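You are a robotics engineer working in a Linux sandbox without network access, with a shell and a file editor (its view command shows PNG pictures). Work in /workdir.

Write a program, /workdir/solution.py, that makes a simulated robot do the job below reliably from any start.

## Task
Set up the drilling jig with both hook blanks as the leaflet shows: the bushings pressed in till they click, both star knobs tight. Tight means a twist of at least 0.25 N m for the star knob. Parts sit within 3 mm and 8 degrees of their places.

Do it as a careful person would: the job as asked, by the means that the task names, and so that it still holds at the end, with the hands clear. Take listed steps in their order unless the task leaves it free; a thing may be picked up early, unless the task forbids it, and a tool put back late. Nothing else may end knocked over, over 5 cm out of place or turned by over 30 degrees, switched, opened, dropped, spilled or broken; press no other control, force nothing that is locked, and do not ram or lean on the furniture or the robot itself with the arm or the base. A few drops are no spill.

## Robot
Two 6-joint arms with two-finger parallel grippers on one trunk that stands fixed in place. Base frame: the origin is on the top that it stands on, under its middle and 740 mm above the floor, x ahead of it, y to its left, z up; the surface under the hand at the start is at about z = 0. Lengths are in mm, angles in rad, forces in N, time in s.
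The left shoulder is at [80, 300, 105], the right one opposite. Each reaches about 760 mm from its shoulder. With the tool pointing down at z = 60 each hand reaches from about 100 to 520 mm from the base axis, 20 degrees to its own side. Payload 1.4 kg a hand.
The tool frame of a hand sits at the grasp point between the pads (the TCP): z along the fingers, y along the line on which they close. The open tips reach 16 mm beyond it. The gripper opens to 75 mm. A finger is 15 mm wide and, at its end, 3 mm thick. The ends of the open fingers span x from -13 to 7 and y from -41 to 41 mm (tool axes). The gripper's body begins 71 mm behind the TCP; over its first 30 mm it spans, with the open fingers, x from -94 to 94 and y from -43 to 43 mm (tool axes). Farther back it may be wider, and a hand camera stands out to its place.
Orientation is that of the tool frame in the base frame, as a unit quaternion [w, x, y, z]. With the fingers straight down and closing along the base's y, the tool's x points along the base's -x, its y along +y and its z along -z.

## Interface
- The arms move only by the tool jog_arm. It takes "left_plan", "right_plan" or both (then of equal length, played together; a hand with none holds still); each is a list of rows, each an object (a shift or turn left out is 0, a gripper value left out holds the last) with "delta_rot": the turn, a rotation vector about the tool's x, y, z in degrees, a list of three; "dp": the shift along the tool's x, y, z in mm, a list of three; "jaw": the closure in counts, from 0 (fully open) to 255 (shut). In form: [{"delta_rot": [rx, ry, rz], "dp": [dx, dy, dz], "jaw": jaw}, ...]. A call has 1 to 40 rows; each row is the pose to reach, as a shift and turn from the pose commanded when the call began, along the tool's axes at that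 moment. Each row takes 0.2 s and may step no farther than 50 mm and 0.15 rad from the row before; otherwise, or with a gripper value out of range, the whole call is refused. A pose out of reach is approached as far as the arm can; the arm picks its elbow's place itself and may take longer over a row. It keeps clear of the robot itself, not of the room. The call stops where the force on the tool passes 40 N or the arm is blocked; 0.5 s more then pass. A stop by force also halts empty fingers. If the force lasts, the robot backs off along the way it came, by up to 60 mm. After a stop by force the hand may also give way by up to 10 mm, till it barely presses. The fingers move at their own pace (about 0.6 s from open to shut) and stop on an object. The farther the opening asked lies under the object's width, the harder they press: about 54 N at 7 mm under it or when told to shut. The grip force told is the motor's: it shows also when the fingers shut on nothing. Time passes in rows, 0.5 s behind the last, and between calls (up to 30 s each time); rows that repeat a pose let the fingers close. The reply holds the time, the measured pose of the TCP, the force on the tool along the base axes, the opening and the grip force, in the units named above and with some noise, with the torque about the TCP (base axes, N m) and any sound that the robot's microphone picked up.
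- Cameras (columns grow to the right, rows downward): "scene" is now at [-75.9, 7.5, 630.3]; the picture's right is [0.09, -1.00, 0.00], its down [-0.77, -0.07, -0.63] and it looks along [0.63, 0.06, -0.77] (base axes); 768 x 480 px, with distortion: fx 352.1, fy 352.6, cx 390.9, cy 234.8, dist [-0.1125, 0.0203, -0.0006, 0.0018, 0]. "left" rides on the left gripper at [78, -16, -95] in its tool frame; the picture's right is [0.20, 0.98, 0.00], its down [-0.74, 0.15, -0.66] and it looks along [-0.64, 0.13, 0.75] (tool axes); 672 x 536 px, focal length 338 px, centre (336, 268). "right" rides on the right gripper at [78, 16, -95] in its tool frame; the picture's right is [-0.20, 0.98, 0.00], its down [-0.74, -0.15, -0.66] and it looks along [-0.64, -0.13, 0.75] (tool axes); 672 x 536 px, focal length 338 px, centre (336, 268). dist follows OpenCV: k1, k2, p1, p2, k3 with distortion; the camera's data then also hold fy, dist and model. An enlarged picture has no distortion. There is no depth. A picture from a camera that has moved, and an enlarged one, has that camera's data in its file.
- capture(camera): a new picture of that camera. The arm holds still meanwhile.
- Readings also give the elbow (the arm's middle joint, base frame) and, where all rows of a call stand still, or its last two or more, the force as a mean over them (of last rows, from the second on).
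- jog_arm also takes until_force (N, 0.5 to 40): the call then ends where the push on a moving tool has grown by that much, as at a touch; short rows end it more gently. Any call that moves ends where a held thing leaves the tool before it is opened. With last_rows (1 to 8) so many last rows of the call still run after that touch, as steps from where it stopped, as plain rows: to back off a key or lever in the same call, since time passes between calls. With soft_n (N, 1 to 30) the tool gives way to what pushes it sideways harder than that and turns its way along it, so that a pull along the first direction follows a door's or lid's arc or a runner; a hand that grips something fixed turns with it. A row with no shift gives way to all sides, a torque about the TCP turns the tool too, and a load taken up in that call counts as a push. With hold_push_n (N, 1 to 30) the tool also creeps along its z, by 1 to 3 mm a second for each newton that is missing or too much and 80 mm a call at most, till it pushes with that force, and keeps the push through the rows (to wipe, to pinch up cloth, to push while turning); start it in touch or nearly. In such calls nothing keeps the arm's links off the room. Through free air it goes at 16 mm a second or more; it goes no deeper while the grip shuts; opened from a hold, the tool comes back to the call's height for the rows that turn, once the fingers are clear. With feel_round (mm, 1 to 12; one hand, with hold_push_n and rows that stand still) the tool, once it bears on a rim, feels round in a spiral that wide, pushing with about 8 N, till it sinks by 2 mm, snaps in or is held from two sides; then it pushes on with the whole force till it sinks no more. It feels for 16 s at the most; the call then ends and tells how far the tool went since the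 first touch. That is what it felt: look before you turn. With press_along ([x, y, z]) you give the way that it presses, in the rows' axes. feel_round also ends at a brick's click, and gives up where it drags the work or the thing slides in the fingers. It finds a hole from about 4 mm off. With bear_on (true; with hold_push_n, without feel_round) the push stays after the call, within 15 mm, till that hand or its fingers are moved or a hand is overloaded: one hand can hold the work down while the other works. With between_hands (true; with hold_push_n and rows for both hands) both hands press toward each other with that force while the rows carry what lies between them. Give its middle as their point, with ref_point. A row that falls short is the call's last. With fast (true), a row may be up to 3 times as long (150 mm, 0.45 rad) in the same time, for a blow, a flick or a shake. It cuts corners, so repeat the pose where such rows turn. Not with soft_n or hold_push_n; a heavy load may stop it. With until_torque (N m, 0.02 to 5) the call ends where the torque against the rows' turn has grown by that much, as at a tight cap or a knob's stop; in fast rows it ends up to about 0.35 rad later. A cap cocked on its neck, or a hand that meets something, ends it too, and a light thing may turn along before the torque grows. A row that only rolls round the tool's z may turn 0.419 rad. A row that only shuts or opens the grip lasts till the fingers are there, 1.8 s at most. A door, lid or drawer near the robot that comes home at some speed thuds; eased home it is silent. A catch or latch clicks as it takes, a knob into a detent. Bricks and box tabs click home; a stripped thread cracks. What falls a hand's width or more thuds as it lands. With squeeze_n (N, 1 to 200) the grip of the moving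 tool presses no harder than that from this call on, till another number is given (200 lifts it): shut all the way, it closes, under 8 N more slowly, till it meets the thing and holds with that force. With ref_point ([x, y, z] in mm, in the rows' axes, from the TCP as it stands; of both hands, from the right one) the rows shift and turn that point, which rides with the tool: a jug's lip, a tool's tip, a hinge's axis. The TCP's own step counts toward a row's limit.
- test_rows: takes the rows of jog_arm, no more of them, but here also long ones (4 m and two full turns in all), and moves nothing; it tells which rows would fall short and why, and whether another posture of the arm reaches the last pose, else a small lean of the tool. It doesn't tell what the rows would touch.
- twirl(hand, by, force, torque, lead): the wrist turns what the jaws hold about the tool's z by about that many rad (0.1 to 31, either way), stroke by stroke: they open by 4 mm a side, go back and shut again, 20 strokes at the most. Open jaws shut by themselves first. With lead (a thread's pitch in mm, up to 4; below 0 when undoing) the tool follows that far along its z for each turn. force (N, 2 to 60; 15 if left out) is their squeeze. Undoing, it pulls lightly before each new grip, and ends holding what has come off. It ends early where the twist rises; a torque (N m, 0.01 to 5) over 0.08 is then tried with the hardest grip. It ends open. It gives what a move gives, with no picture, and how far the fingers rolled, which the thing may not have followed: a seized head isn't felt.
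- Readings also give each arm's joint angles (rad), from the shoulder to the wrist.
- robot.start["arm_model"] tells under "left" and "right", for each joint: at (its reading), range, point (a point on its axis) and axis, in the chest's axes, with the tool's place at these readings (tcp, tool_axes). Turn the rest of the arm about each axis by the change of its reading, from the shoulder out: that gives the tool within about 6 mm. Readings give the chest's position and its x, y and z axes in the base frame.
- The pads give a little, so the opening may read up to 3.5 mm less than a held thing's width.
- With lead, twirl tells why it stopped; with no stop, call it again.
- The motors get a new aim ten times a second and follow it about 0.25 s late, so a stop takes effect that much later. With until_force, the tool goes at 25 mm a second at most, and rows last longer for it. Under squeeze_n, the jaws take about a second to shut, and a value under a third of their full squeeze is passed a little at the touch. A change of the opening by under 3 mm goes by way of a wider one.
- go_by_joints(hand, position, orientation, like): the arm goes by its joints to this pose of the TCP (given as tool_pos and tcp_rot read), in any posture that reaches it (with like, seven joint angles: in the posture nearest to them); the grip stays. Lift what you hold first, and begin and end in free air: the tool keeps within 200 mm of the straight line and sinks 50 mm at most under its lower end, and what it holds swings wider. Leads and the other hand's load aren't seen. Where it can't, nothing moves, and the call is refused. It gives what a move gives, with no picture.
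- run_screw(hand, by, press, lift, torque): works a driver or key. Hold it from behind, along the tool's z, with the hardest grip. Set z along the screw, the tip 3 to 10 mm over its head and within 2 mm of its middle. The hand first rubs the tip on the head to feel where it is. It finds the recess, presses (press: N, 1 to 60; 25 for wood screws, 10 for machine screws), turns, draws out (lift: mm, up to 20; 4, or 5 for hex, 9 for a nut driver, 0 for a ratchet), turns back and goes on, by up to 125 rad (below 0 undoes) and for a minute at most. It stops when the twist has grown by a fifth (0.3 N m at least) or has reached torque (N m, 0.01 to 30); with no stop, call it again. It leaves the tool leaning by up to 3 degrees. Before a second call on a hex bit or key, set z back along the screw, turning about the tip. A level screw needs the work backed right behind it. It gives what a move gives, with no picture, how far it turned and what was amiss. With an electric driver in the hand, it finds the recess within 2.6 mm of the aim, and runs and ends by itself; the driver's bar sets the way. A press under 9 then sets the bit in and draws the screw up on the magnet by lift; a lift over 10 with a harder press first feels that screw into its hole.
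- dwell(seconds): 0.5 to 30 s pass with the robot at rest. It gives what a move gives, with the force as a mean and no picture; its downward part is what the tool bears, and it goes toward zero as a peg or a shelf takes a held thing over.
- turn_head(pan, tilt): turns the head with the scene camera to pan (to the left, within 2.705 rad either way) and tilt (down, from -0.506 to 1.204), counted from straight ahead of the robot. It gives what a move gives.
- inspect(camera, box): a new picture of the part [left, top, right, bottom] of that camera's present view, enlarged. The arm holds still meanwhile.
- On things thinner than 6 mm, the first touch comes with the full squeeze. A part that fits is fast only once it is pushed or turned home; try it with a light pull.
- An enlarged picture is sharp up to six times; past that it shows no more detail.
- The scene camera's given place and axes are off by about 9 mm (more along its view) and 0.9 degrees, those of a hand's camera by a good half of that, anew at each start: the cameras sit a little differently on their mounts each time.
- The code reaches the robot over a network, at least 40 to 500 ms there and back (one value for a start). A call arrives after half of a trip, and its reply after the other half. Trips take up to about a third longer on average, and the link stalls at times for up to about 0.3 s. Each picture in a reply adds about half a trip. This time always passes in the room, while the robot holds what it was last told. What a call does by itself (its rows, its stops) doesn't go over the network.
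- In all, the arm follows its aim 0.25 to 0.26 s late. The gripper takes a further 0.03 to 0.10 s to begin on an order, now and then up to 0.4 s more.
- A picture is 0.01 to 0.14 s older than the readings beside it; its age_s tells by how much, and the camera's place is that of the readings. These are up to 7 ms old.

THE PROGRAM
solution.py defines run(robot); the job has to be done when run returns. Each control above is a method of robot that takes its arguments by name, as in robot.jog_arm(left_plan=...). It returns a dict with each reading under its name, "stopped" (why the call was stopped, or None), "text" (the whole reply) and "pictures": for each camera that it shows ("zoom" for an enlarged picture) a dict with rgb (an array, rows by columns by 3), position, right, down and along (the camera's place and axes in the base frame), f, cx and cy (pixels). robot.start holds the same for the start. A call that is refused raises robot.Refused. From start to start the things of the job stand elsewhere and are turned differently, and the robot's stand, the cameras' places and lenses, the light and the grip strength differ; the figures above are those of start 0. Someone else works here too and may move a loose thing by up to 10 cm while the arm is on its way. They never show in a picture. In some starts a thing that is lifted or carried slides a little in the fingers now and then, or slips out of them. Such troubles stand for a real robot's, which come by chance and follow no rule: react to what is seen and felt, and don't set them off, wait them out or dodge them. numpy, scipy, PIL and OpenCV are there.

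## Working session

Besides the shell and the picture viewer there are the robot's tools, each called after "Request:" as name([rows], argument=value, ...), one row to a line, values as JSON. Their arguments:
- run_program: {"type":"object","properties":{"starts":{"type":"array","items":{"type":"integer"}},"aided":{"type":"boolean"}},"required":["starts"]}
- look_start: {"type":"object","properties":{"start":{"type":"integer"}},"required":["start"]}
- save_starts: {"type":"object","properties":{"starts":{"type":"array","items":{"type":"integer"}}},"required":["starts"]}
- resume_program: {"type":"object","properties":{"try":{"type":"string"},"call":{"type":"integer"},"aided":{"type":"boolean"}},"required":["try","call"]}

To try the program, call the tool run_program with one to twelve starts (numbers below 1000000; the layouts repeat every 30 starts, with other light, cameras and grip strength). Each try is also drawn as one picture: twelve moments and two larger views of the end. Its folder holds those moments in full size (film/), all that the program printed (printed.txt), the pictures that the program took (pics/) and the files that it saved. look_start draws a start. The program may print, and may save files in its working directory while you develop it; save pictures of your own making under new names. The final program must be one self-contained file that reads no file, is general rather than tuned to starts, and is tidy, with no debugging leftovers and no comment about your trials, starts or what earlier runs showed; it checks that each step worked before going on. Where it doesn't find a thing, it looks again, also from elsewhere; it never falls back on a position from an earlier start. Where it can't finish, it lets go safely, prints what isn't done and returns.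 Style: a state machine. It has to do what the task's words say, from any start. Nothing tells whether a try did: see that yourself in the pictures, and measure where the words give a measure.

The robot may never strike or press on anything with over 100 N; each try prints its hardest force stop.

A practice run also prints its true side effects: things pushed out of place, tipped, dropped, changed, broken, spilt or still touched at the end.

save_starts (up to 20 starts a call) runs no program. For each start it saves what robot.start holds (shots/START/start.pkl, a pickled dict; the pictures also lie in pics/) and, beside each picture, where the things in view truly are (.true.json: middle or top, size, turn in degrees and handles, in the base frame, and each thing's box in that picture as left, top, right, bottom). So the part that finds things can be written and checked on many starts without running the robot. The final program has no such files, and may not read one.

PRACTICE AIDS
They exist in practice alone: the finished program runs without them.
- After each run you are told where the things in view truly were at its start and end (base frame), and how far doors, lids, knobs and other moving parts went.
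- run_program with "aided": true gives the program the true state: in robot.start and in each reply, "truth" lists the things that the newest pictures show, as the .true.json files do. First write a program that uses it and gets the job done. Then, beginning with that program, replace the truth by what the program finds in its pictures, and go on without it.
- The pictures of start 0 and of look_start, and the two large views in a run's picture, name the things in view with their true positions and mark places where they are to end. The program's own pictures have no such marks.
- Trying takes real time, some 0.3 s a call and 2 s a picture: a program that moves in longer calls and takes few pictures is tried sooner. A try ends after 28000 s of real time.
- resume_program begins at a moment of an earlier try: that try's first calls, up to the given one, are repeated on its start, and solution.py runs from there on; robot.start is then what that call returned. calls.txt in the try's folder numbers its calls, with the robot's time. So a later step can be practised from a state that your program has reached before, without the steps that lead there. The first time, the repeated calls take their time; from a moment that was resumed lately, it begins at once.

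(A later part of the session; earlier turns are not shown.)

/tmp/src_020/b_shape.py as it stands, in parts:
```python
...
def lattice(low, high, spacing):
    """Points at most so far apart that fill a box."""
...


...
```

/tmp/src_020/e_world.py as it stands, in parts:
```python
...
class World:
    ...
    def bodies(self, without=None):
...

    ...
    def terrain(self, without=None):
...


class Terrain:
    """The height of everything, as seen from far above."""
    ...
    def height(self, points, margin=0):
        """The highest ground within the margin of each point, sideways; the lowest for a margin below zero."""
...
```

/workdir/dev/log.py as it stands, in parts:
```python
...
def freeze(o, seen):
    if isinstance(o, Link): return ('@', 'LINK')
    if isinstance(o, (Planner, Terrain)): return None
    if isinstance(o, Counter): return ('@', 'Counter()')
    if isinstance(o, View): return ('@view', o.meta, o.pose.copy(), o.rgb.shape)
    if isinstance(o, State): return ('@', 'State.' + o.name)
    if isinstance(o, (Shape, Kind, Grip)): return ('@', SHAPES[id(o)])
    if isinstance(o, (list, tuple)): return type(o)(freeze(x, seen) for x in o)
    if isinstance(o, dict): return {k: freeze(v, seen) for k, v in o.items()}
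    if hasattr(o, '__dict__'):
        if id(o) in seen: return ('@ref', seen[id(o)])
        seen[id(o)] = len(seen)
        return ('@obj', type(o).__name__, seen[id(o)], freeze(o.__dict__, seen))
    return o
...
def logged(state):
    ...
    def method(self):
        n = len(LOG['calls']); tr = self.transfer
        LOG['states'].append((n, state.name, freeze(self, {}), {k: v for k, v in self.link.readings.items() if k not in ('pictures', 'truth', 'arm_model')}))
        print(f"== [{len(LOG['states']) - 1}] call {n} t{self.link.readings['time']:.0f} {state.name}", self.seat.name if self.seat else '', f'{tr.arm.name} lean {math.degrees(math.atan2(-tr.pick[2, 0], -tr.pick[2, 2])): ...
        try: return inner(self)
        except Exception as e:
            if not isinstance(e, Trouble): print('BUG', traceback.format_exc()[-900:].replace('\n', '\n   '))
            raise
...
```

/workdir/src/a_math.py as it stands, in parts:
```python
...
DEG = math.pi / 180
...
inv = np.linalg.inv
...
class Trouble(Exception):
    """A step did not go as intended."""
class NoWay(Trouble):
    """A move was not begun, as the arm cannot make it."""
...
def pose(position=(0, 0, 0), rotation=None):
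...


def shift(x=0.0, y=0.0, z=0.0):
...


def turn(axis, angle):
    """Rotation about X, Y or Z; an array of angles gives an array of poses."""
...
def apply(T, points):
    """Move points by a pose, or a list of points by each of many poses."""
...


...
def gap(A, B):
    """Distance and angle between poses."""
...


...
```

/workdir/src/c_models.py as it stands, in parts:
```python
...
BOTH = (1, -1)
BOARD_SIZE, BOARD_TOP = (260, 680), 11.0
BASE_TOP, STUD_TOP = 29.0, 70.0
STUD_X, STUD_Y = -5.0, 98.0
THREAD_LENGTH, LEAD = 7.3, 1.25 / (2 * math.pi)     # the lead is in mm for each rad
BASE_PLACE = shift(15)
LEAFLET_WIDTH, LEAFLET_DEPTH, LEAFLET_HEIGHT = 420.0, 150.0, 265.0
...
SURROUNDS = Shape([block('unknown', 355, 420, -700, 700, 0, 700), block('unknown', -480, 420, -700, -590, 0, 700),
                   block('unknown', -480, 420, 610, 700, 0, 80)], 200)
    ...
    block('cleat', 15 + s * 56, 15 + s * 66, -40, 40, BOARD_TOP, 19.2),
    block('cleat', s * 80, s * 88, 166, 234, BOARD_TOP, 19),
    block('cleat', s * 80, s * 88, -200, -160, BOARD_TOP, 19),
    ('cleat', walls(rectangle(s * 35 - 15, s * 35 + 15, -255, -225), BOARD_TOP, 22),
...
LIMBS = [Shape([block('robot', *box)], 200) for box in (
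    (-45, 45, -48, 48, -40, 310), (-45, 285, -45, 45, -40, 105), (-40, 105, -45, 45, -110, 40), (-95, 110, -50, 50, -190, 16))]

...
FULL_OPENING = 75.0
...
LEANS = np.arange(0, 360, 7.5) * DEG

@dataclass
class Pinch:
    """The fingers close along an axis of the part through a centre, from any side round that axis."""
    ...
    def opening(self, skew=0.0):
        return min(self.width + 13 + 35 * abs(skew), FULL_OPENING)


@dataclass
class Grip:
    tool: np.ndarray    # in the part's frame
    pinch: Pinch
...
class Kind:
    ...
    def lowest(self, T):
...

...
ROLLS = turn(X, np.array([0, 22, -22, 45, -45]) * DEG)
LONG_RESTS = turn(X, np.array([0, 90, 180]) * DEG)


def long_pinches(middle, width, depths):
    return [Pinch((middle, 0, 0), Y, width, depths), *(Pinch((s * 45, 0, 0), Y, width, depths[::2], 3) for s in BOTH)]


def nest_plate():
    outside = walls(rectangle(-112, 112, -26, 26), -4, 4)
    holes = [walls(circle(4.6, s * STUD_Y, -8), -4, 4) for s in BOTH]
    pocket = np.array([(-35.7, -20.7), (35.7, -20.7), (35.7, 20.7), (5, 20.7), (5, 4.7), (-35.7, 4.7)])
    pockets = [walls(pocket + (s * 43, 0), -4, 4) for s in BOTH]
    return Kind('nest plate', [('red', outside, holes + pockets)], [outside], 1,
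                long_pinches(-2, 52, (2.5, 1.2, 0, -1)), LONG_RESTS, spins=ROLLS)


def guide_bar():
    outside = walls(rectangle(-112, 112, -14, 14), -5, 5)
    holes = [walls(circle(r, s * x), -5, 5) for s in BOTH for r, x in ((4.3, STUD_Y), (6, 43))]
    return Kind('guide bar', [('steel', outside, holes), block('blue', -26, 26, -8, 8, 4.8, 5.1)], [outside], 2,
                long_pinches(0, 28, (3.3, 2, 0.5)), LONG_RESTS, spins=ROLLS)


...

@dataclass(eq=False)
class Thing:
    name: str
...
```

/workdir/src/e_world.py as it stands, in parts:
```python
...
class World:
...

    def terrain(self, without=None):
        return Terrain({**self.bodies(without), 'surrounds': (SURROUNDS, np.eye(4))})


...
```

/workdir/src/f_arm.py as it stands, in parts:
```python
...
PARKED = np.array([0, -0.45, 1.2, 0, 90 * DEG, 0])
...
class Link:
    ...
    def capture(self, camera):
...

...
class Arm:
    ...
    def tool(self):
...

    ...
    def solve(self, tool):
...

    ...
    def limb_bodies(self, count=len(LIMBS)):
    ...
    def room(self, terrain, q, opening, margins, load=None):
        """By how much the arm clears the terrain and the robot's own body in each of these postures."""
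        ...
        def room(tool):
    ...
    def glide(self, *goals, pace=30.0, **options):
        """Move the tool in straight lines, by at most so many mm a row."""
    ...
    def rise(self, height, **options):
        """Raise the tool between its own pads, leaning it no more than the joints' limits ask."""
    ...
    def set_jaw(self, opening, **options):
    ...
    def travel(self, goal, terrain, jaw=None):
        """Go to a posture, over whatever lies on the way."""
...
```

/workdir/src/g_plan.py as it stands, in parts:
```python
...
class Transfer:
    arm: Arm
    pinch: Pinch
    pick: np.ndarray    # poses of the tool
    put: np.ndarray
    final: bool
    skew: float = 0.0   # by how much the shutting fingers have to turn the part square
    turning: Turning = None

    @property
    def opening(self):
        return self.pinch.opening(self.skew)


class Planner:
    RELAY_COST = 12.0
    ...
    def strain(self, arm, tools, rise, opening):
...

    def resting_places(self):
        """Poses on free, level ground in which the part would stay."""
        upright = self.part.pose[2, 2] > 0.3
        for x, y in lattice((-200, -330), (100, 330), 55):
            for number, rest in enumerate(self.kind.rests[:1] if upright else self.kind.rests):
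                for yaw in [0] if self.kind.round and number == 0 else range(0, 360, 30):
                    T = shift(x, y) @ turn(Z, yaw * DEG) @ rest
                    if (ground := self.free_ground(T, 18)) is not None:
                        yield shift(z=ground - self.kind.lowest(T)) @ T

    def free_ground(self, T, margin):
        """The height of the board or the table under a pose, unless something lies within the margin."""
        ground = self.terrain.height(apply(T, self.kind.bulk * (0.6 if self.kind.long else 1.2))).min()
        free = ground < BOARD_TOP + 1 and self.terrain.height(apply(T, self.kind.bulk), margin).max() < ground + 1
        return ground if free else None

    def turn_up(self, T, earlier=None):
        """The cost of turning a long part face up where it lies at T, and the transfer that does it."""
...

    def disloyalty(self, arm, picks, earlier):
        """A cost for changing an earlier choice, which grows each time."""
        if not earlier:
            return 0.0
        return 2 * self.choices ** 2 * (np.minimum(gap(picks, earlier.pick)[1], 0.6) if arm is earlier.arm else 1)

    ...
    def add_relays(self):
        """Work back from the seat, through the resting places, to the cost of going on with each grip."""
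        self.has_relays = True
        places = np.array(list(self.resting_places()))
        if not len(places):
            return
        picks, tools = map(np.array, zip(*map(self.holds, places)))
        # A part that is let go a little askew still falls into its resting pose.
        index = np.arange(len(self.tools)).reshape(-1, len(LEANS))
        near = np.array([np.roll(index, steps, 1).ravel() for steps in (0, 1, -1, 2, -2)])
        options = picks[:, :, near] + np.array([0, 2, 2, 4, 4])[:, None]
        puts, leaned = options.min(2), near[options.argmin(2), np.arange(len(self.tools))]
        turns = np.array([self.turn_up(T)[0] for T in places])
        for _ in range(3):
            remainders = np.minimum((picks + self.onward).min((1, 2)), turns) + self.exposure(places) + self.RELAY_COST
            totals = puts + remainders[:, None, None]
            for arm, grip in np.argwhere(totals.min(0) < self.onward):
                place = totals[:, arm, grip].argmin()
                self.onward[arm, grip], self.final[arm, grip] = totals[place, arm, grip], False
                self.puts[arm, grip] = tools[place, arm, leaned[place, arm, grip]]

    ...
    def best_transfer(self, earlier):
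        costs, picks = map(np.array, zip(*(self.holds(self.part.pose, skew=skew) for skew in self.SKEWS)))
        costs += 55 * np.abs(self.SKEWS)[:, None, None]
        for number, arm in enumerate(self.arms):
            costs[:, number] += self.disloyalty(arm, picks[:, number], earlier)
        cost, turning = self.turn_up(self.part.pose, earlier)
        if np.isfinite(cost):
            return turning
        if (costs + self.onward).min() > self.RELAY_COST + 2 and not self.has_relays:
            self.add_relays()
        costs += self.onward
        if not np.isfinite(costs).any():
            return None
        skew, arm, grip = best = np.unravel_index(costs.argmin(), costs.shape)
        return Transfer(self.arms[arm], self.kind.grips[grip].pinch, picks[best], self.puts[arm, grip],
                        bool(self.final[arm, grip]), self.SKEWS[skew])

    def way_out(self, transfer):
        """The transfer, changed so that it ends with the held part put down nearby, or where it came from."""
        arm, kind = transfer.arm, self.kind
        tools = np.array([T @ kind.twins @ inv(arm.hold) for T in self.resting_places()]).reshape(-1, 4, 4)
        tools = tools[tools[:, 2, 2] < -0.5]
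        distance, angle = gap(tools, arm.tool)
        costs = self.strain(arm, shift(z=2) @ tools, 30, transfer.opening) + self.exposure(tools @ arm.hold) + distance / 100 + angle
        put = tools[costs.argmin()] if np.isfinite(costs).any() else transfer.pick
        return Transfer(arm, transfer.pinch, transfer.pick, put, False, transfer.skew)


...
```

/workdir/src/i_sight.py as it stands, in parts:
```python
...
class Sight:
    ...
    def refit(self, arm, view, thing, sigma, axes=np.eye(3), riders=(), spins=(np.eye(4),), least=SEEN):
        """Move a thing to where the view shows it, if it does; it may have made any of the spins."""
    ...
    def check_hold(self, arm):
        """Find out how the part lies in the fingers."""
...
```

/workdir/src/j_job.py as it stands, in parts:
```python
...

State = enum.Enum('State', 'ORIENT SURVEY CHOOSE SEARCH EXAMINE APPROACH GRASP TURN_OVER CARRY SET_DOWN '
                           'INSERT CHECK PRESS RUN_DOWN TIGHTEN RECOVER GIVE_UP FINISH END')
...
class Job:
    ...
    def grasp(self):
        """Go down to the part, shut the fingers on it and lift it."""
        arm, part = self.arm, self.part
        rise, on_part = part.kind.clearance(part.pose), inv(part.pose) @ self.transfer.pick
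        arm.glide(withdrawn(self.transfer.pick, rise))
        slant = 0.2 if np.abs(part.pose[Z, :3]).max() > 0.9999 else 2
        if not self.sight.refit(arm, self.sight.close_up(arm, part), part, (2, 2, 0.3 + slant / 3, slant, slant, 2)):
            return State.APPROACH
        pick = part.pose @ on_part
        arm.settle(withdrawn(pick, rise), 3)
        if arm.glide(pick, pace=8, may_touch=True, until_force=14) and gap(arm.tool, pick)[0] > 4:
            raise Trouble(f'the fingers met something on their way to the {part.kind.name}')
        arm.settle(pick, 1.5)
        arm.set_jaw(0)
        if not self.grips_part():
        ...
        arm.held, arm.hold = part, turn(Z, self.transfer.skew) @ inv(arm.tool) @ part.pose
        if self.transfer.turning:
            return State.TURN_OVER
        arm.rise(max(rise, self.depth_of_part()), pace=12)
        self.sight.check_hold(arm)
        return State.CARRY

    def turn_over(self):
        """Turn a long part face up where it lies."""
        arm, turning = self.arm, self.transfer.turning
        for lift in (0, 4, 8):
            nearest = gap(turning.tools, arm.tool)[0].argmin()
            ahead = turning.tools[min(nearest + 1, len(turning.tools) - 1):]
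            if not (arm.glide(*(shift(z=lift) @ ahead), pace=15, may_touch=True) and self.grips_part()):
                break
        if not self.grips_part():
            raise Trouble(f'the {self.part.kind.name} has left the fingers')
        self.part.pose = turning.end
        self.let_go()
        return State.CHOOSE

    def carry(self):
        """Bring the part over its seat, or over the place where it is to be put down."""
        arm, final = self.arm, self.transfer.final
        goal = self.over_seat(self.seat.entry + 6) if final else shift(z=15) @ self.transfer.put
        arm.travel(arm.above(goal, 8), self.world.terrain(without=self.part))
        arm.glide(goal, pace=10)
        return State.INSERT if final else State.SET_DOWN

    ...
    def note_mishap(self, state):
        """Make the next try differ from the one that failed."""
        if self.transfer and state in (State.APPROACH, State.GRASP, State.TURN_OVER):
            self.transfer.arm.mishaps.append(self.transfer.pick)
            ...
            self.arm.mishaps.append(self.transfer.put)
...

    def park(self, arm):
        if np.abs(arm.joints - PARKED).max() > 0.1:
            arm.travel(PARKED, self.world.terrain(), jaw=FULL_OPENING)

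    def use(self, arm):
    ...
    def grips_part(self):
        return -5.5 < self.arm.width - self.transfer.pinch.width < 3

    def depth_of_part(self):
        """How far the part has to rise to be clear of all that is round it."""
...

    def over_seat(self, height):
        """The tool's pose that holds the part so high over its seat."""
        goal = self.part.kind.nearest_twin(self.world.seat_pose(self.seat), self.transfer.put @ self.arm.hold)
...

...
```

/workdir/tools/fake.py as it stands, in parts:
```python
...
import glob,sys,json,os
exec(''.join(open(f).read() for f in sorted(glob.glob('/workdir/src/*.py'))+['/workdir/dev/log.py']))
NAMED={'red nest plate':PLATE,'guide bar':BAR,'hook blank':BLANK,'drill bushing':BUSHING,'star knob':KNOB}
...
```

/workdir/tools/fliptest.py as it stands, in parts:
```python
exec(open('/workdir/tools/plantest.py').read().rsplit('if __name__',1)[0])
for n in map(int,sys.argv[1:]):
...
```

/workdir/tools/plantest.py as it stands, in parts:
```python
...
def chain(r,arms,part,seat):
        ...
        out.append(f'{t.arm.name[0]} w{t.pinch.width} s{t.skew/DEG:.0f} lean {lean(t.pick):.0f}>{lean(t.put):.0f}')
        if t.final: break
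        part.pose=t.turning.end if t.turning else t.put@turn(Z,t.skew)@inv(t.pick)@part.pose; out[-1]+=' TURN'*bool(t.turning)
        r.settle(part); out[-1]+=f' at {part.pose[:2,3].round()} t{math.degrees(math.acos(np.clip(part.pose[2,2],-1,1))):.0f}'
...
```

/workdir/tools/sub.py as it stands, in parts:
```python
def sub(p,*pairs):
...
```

View /workdir/runs/025_start0/film.png

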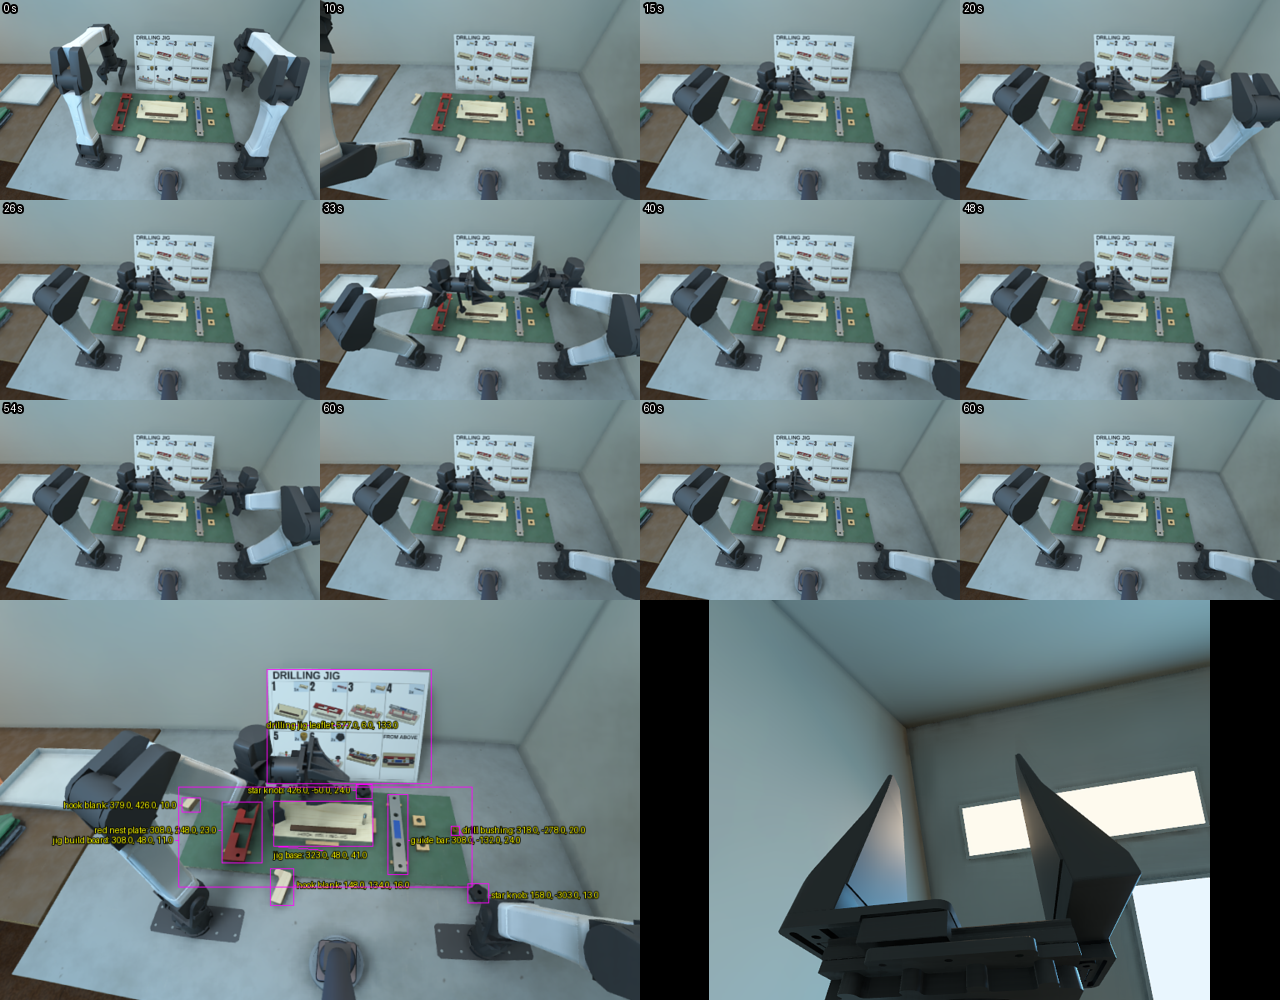

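```bash
cd /workdir; python - <<'E'
exec(open('tools/sub.py').read())
def cut(p,a,b,new=''):
    s=open(p).read(); i=s.index(a); j=s.index(b,i); open(p,'w').write(s[:i]+new+s[j:])
cut('src/c_models.py','@dataclass\nclass Turning:','@dataclass(eq=False)\nclass Thing:')
sub('src/c_models.py',("LONG_RESTS = turn(X, np.array([0, 90, 180]) * DEG)\n",""),("LONG_RESTS","[np.eye(4)]"),
("(-95, 110, -50, 50, -190, 16))]","(-95, 110, -50, 50, -190, -60))]"),
("STUD_X, STUD_Y = -5.0, 98.0\n","STUD_X, STUD_Y = -5.0, 98.0\nRAILS_Y, RAIL_TOP = (200, -180), 19.0\n"),
("166, 234, BOARD_TOP, 19)","166, 234, BOARD_TOP, RAIL_TOP)"),("-200, -160, BOARD_TOP, 19)","-200, -160, BOARD_TOP, RAIL_TOP)"),
('''def long_pinches(middle, width, depths):
    return [Pinch((middle, 0, 0), Y, width, depths), *(Pinch((s * 45, 0, 0), Y, width, depths[::2], 3) for s in BOTH)]
''','''def long_pinches(middle, width, thickness, depths):
    """Across the middle; or beside it, which leaves the middle to the other hand."""
    beside = [(Pinch((s * 45, 0, 0), Y, width, depths[::2], 3), Pinch((s * 45, width / 2 - 5, 0), Z, thickness, (6, 0), 3)) for s in BOTH]
    return [Pinch((middle, 0, 0), Y, width, depths), *itertools.chain(*beside)]
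'''),
("long_pinches(-2, 52, (","long_pinches(-2, 52, 8, ("),("long_pinches(0, 28, (","long_pinches(0, 28, 10, ("))
cut('src/g_plan.py','    def resting_places(self):','    def disloyalty(','''    def resting_places(self):
        """Poses on free, level ground, or on a free pair of rails, in which the part would stay."""
        kind, upright = self.kind, self.part.pose[2, 2] > 0.3
        for x, y in lattice((-200, -330), (100, 330), 55):
            for number, rest in enumerate(kind.rests[:1] if upright else kind.rests):
                for yaw in [0] if kind.round and number == 0 else range(0, 360, 30):
                    T = shift(x, y) @ turn(Z, yaw * DEG) @ rest
                    ground = self.terrain.height(apply(T, kind.bulk * (0.6 if kind.long else 1.2))).min()
                    if ground < BOARD_TOP + 1 and self.terrain.height(apply(T, kind.bulk), 18).max() < ground + 1:
                        yield shift(z=ground - kind.lowest(T)) @ T
        for y, yaw in itertools.product(RAILS_Y if kind.long else (), (0, 180)):
            T = shift(0, y, RAIL_TOP + kind.size[Z] / 2) @ turn(Z, yaw * DEG)
            if self.terrain.height(apply(T, kind.bulk), 8).max() < RAIL_TOP + 1:
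                yield T

''')
cut('src/g_plan.py','        cost, turning = self.turn_up(','    def way_out(','''        overturned = self.kind.long and self.part.pose[2, 2] < 0.7
        if not (overturned or self.has_relays) and (costs + self.onward).min() > self.RELAY_COST + 2:
            self.add_relays()
        costs += [0 if grip.pinch.cost else math.inf for grip in self.kind.grips] if overturned else self.onward
        if not np.isfinite(costs).any():
            return None
        skew, arm, grip = best = np.unravel_index(costs.argmin(), costs.shape)
        goal = Goal.HAND if overturned else Goal.SEAT if self.final[arm, grip] else Goal.GROUND
        return Transfer(self.arms[arm], self.kind.grips[grip].pinch, picks[best], self.puts[arm, grip], goal, self.SKEWS[skew])

    def meeting(self, giver):
        """The tool's pose that offers the held part's face to the other hand, and that hand's transfer."""
        taker = next(arm for arm in self.arms if arm is not giver)
        middle = pose((giver.model.site[:3, 3] + taker.model.site[:3, 3]) / 2)
        places = middle @ np.array([shift(*offset) for offset in lattice((180, -50, 100), (280, 50, 100), 50)])
        facings = turn(Z, np.arange(-45, 46, 15) * DEG) @ turn(X, giver.side * 90 * DEG)
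        offers = ((places[:, None] @ facings)[:, :, None] @ turn(Z, LEANS[::2])).reshape(-1, 4, 4)
        costs = self.strain(giver, offers @ inv(giver.hold), 0, giver.width)
        costs[self.terrain.room(apply(offers, self.kind.bulk[::7]), 20, 20) < 0] = math.inf
        offers, costs = offers[np.argsort(costs)[:300]], np.sort(costs)[:300]
        grips = [grip for grip in self.kind.grips if grip.cost == 0 and -grip.tool[2, 2] > 0.95]
        tools = (offers[:, None] @ self.kind.twins)[:, :, None] @ np.array([grip.tool for grip in grips])
        tools = tools.reshape(len(offers), -1, 4, 4)
        strains = [self.strain(taker, tools.reshape(-1, 4, 4) @ shift(z=-back), 0, FULL_OPENING) for back in (0, STAND_OFF)]
        costs = costs[:, None] + np.max(strains, 0).reshape(len(offers), -1)
        if not np.isfinite(costs).any():
            raise NoWay(f'the hands cannot meet to turn the {self.kind.name} over')
        best = np.unravel_index(costs.argmin(), costs.shape)
        return offers[best[0]] @ inv(giver.hold), Transfer(taker, grips[0].pinch, tools[best], tools[best], Goal.GROUND)

''')
sub('src/g_plan.py',('''@dataclass
class Transfer:''','''Goal = enum.Enum('Goal', 'SEAT GROUND HAND')
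STAND_OFF = 70.0    # how far a hand keeps back from a part in the other hand, before and after its grip


@dataclass
class Transfer:'''),("    final: bool\n","    goal: Goal\n"),("    turning: Turning = None\n",""),
('''        turns = np.array([self.turn_up(T)[0] for T in places])
''',''),("np.minimum((picks + self.onward).min((1, 2)), turns)","(picks + self.onward).min((1, 2))"),
("transfer.pick, put, False, transfer.skew)","transfer.pick, put, Goal.GROUND, transfer.skew)"))
cut('src/j_job.py','        if self.transfer.turning:','    def carry(','''        arm.rise(max(rise, self.depth_of_part()), pace=12)
        self.sight.check_hold(arm)
        return State.HAND_OVER if self.transfer.goal is Goal.HAND else State.CARRY

    def hand_over(self):
        """Let the other hand take an overturned part by its face, to put it down face up."""
        giver = self.arm
        offer, transfer = self.planner.meeting(giver)
        giver.travel(giver.solve(offer), self.terrain_for(giver))
        self.sight.check_hold(giver)
        taker, on_part = transfer.arm, inv(offer @ giver.hold) @ transfer.pick
        taker.travel(taker.solve(transfer.pick @ shift(z=-STAND_OFF)), self.terrain_for(taker), FULL_OPENING)
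        try:
            self.take_over(giver, transfer, on_part)
        finally:
            idle = giver if self.arm is taker else taker
            idle.set_jaw(FULL_OPENING, may_touch=True)
            idle.glide(idle.tool @ shift(z=min(gap(idle.tool, self.part.pose)[0] - STAND_OFF - 50, 0)), pace=15, may_touch=True)
            self.park(idle)
        self.sight.check_hold(taker)
        self.transfer = self.planner.way_out(transfer)
        return State.CARRY

''')
sub('src/j_job.py',("GRASP TURN_OVER CARRY","GRASP HAND_OVER CARRY"),("(State.APPROACH, State.GRASP, State.TURN_OVER)","(State.APPROACH, State.GRASP, State.HAND_OVER)"),
("arm, final = self.arm, self.transfer.final","arm, final = self.arm, self.transfer.goal is Goal.SEAT"),
('''    def park(self, arm):
        if np.abs(arm.joints - PARKED).max() > 0.1:
            arm.travel(PARKED, self.world.terrain(), jaw=FULL_OPENING)
''','''    def terrain_for(self, arm):
        """All that an arm may meet, the other arm included unless it is parked."""
        others = [other.limb_bodies() for other in self.arms if other is not arm and not other.parked]
        return self.world.terrain(arm.held, *others)

    def park(self, arm):
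        if not arm.parked:
            arm.travel(PARKED, self.terrain_for(arm), jaw=FULL_OPENING)
'''),
('''    def over_seat(self, height):
''','''    def take_over(self, giver, transfer, on_part):
        """Steer the other hand onto the offered part and shut it."""
        taker, part = transfer.arm, self.part
        for back, doubt in ((STAND_OFF / 2, (7, 7, 7, 3, 3, 3)), (0, (2, 2, 2, 1.5, 1.5, 1.5))):
            if not self.sight.refit(taker, self.sight.capture(taker), part, doubt):
                raise Trouble(f'the {part.kind.name} is not seen in the other hand')
            taker.glide(part.pose @ on_part @ shift(z=1.5 - back), pace=8)
        taker.set_jaw(0)
        if not transfer.pinch.fits(taker.width):
            raise Trouble(f'the fingers shut to {taker.width:.1f} mm on the {part.kind.name}')
        giver.held, taker.held, taker.hold = None, part, inv(taker.tool) @ part.pose
        self.arm, self.transfer = taker, transfer

    def over_seat(self, height):
'''),
("        return -5.5 < self.arm.width - self.transfer.pinch.width < 3\n","        return self.transfer.pinch.fits(self.arm.width)\n"))
sub('src/c_models.py',('''        return min(self.width + 13 + 35 * abs(skew), FULL_OPENING)
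''','''        return min(self.width + 13 + 35 * abs(skew), FULL_OPENING)

    def fits(self, opening):
        """Whether fingers that have shut to this opening hold the part."""
        return -5.5 < opening - self.width < 3
'''))
sub('src/e_world.py',('''    def terrain(self, without=None):
        return Terrain({**self.bodies(without), 'surrounds': (SURROUNDS, np.eye(4))})
''','''    def terrain(self, without=None, more=()):
        return Terrain({**self.bodies(without), **dict(more), 'surrounds': (SURROUNDS, np.eye(4))})
'''))
sub('src/f_arm.py',('''    @property
    def twist(self):''','''    @property
    def parked(self):
        return np.abs(self.joints - PARKED).max() < 0.1

    @property
    def twist(self):'''))
sub('dev/log.py',("final {tr.final} turning {bool(tr.turning)}","{tr.goal.name}"),
("    if isinstance(o, State): return","    if isinstance(o, Goal): return ('@', 'Goal.' + o.name)\n    if isinstance(o, State): return"))
sub('tools/plantest.py',("        if t.final: break\n","        if t.goal is Goal.SEAT: break\n        if t.goal is Goal.HAND:\n            t.arm.held,t.arm.hold=part,turn(Z,t.skew)@inv(t.pick)@part.pose\n            try: offer,t2=P.meeting(t.arm)\n            except NoWay: out.append('NOMEET'); break\n            part.pose=offer@t.arm.hold; t.arm.held=None; t2.arm.hold=inv(t2.pick)@part.pose; out[-1]+=f' MEET {(part.pose[:3,3]-r.B[:3,3]).round()} x{part.pose[:3,0].round(1)} z{part.pose[:3,2].round(1)}'; t=P.way_out(t2); t.pick=t2.pick\n"),
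("part.pose=t.turning.end if t.turning else t.put@turn(Z,t.skew)@inv(t.pick)@part.pose; out[-1]+=' TURN'*bool(t.turning)","part.pose=t.put@turn(Z,t.skew)@inv(t.pick)@part.pose"))
E
export OMP_NUM_THREADS=1; python tools/fliptest.py 0 1 2 > /tmp/a.txt 2>&1 & timeout 500 python tools/fliptest.py 3 4 5 > /tmp/b.txt 2>&1; wait; cat /tmp/a.txt /tmp/b.txt | cut -c1-260
```

```text
0 nest plate 180 [ -5. 176.  23.] y15 ['l w52 s0 lean 0>180 MEET [240.  50. 205.] x[0. 0. 1.] z[-0. -1.  0.] at [-200. -165.] t0', 'l w52 s0 lean 15>15 at [-50. 275.] t0', 'l w52 s0 lean 0>0'] 0.8s
0 nest plate 180 [-117.  268.   23.] y-31 ['l w52 s0 lean 15>165 MEET [240. -50. 205.] x[ 0.2 -0.1  1. ] z[-0.3 -1.   0. ] at [-200. -165.] t0', 'l w52 s0 lean 15>15 at [-50. 275.] t0', 'l w52 s0 lean 0>0'] 0.7s
0 nest plate 90 [-11. 254.  45.] y-164 ['l w8 s0 lean 0>90 MEET [240.  50. 205.] x[0.5 0.  0.9] z[ 0. -1.  0.] at [-68.   2.] t90', 'r w52 s0 lean 47>52 MEET [340. -50. 205.] x[-0.4 -0.4  0.9] z[-0.7  0.7  0. ] at [  0. 200.] t0', 'l w52 s0 lean 8>8'] 0.7s
0 guide bar 180 [  48. -269.   27.] y1 ['r w28 s0 lean 0>180 MEET [240. -50. 205.] x[-0. -0.  1.] z[0. 1. 0.] at [ 50. 275.] t0', 'l w28 s0 lean 8>8'] 0.4s
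0 guide bar 180 [ -88. -277.   27.] y-165 ['r w28 s0 lean 0>180 MEET [240. -50. 205.] x[ 0.  0. -1.] z[0. 1. 0.] at [ 50. 275.] t0', 'l w28 s0 lean 8>8'] 0.4s
0 guide bar 90 [ -66. -202.   33.] y10 ['r w10 s0 lean 0>90 MEET [290. -50. 205.] x[-0.5  0.  -0.9] z[-0.  1.  0.] at [  0. 275.] t0', 'l w28 s0 lean 8>8'] 0.4s
1 nest plate 180 [-28. 292.  23.] y52 ['l w52 s0 lean 0>180 MEET [240.  50. 205.] x[0. 0. 1.] z[ 0. -1.  0.] at [-200.   55.] t0', 'l w52 s0 lean 30>30'] 0.7s
1 nest plate 180 [ 51. 183.  23.] y153 ['l w52 s0 lean 0>180 MEET [240. -50. 205.] x[-0. -0. -1.] z[-0.3 -1.   0. ] at [-118.  -98.] t90', 'r w52 s0 lean 30>60 MEET [340. -50. 205.] x[ 0.4  0.4 -0.9] z[-0.7  0.7 -0. ] at [-50. 275.] t0', 'l w52 s0 lean 0>0'] 0
1 nest plate 90 [ 29. 200.  45.] y-162 ['l w8 s0 lean 8>90 MEET [240.   0. 205.] x[0.3 0.  1. ] z[ 0. -1.  0.] at [-118.  -48.] t90', 'r w52 s0 lean 40>52 MEET [340. -50. 205.] x[-0.4 -0.4  0.9] z[-0.7  0.7  0. ] at [-50. 275.] t0', 'l w52 s0 lean 8>8'] 0.7s
1 guide bar 180 [-115. -258.   27.] y-166 ['r w28 s0 lean 0>180 MEET [240. -50. 205.] x[ 0.  0. -1.] z[0. 1. 0.] at [ 50. 275.] t0', 'l w28 s0 lean 8>8'] 0.4s
1 guide bar 180 [ -61. -264.   27.] y109 ['r w28 s0 lean 0>180 MEET [240. -50. 205.] x[-0. -0.  1.] z[0. 1. 0.] at [ 50. 275.] t0', 'l w28 s0 lean 8>8'] 0.4s
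1 guide bar 90 [ -83. -175.   33.] y-89 ['r w10 s0 lean 0>90 MEET [240. -50. 205.] x[ 0.  0. -1.] z[-0.7  0.7  0. ] at [ 50. 275.] t0', 'l w28 s0 lean 8>8'] 0.4s
2 nest plate 180 [-103.  232.   23.] y-97 ['r w52 s0 lean 0>180 MEET [240.  50. 205.] x[ 0.  0. -1.] z[-0.3  1.   0. ] at [ 50. 275.] t0', 'r w52 s0 lean 22>22'] 0.4s
2 nest plate 180 [ -2. 226.  15.] y54 ['l w52 s0 lean 0>180 MEET [240.  50. 205.] x[-0. -0. -1.] z[ 0. -1.  0.] at [  0. 200.] t0', 'r w52 s0 lean 8>8'] 0.4s
2 nest plate 90 [-42. 244.  37.] y153 ['l w8 s0 lean 0>90 MEET [290.  50. 205.] x[0.5 0.  0.9] z[ 0. -1.  0.] at [  0. 200.] t0', 'r w52 s0 lean 8>8'] 0.4s
2 guide bar 180 [ -63. -287.   16.] y170 ['r w28 s0 lean 7>173 MEET [240.  50. 205.] x[-0.3 -0.1 -1. ] z[-0.3  1.   0. ] at [ 50. 330.] t0', 'l w28 s0 lean 8>8'] 0.4s
2 guide bar 180 [ -84. -280.   27.] y-115 ['r w28 s0 lean 15>165 MEET [240.  50. 205.] x[0.2 0.1 1. ] z[-0.3  1.   0. ] at [ 50. 330.] t0', 'l w28 s0 lean 8>8'] 0.4s
2 guide bar 90 [  33. -240.   36.] y147 ['r w10 s0 lean 0>90 MEET [240. -50. 205.] x[ 0.  0. -1.] z[-0.7  0.7  0. ] at [ 50. 330.] t0', 'l w28 s0 lean 8>8'] 0.4s
3 nest plate 180 [-100.  197.   23.] y-173 ['l w52 s0 lean 0>180 MEET [240.  50. 205.] x[-0. -0. -1.] z[ 0. -1.  0.] at [-100.    0.] t0', 'l w52 s0 lean 8>8'] 0.4s
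3 nest plate 180 [  5. 180.  23.] y1 ['l w52 s0 lean 0>180 MEET [240.  50. 205.] x[0. 0. 1.] z[ 0. -1.  0.] at [-100.    0.] t0', 'l w52 s0 lean 8>8 at [-50. 275.] t0', 'l w52 s0 lean 8>8'] 0.7s
3 nest plate 90 [ 41. 229.  45.] y170 ['l w8 s0 lean 0>90 MEET [240.  50. 205.] x[0.5 0.  0.9] z[ 0. -1.  0.] at [-100.   -0.] t0', 'l w52 s0 lean 8>8 at [-50. 275.] t0', 'l w52 s0 lean 8>8'] 0.7s
3 guide bar 180 [  17. -279.   27.] y37 ['r w28 s0 lean 0>180 MEET [240. -50. 205.] x[-0. -0.  1.] z[0. 1. 0.] at [ 50. 275.] t0', 'l w28 s0 lean 8>8'] 0.4s
3 guide bar 180 [  33. -197.   24.] y173 ['r w28 s0 lean 0>180 MEET [240. -50. 205.] x[ 0.  0. -1.] z[0. 1. 0.] at [ 50. 275.] t0', 'l w28 s0 lean 8>8'] 0.4s
3 guide bar 90 [ -94. -249.   25.] y105 ['r w10 s0 lean 0>90 MEET [290. -50. 205.] x[-0.5  0.  -0.9] z[0. 1. 0.] at [ -0. 330.] t0', 'l w28 s0 lean 8>8'] 0.4s
4 nest plate 180 [ 50. 217.  23.] y-8 ['l w52 s0 lean 0>180 MEET [240. -50. 205.] x[0. 0. 1.] z[-0.3 -1.   0. ] at [-200. -165.] t0', 'r w52 s0 lean 0>0 at [-200.   55.] t0', 'l w52 s0 lean 30>30'] 1.0s
4 nest plate 180 [-105.  233.   23.] y136 ['l w52 s0 lean 0>180 MEET [240.  50. 205.] x[-0. -0. -1.] z[ 0. -1.  0.] at [-100.    0.] t0', 'l w52 s0 lean 8>8'] 0.4s
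4 nest plate 90 [-43. 264.  37.] y-5 ['l w8 s0 lean 0>90 MEET [340.   0. 205.] x[0. 0. 1.] z[-0.5 -0.9  0. ] at [-100.    0.] t0', 'l w52 s0 lean 8>8 at [-200.  110.] t0', 'l w52 s0 lean 30>30'] 1.1s
4 guide bar 180 [ -88. -234.   24.] y-106 ['r w28 s0 lean 0>180 MEET [240. -50. 205.] x[ 0.  0. -1.] z[0. 1. 0.] at [ 50. 275.] t0', 'l w28 s0 lean 8>8'] 0.4s
4 guide bar 180 [ -26. -239.   27.] y-21 ['r w28 s0 lean 0>180 MEET [240.  50. 205.] x[-0. -0.  1.] z[-0.3  1.   0. ] at [  0. 275.] t0', 'l w28 s0 lean 8>8'] 0.4s
4 guide bar 90 [ -89. -168.   33.] y-13 ['r w10 s0 lean 0>90 MEET [290. -50. 205.] x[-0.5  0.  -0.9] z[0. 1. 0.] at [-50. 275.] t0', 'l w28 s0 lean 8>8'] 0.4s
5 nest plate 180 [ 32. 197.  23.] y178 ['l w52 s0 lean 0>180 MEET [240. -50. 205.] x[-0. -0. -1.] z[-0.3 -1.   0. ] at [-200.  -55.] t0', 'r w52 s0 lean 8>8'] 0.4s
5 nest plate 180 [ 32. 193.  23.] y-17 ['l w52 s0 lean 0>180 MEET [240. -50. 205.] x[0. 0. 1.] z[-0.3 -1.   0. ] at [-200.  -55.] t0', 'r w52 s0 lean 30>30'] 0.4s
5 nest plate 90 [-77. 256.  45.] y-117 ['l w8 s0 lean 0>90 MEET [290.  50. 205.] x[0.5 0.  0.9] z[ 0. -1.  0.] at [-200. -110.] t0', 'r w52 s0 lean 30>30'] 0.4s
5 guide bar 180 [  33. -198.   27.] y-160 ['r w28 s0 lean 0>180 MEET [240. -50. 205.] x[ 0.  0. -1.] z[0. 1. 0.] at [ 50. 330.] t0', 'l w28 s0 lean 15>15'] 0.4s
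5 guide bar 180 [ -34. -293.   27.] y115 ['r w28 s0 lean 0>180 MEET [240. -50. 205.] x[ 0.  0. -1.] z[0. 1. 0.] at [ 50. 330.] t0', 'l w28 s0 lean 15>15'] 0.4s
5 guide bar 90 [ -48. -130.   25.] y152 ['r w10 s0 lean 0>90 MEET [240. -50. 205.] x[ 0.  0. -1.] z[-0.7  0.7  0. ] at [ 50. 330.] t0', 'l w28 s0 lean 15>15'] 0.4s
```

```bash
cd /workdir; wc -l src/*.py; ls tools dev
```

```text
   109 src/a_math.py
   122 src/b_shape.py
   263 src/c_models.py
   270 src/d_vision.py
    77 src/e_world.py
   356 src/f_arm.py
   199 src/g_plan.py
   178 src/h_find.py
   185 src/i_sight.py
   496 src/j_job.py
  2255 total
dev:
aided.py
log.py
meet.py
selfmap.py
side.py
x_data.py
x_ins.py
x_knob.py

tools:
P.json
Q.json
att.py
build.py
bundle.pkl
bundle.py
dev.py
fake.py
finds.py
fingerfit.py
fits.py
fliptest.py
geom.py
kincheck.py
kinfit.py
kinfit2.py
labels.txt
mont.py
palette.py
pics.py
plantest.py
refit.py
resume.py
resurvey.py
selfdata.py
state.py
sub.py
summ.py
survey.py
tr.sh
twist.py
```

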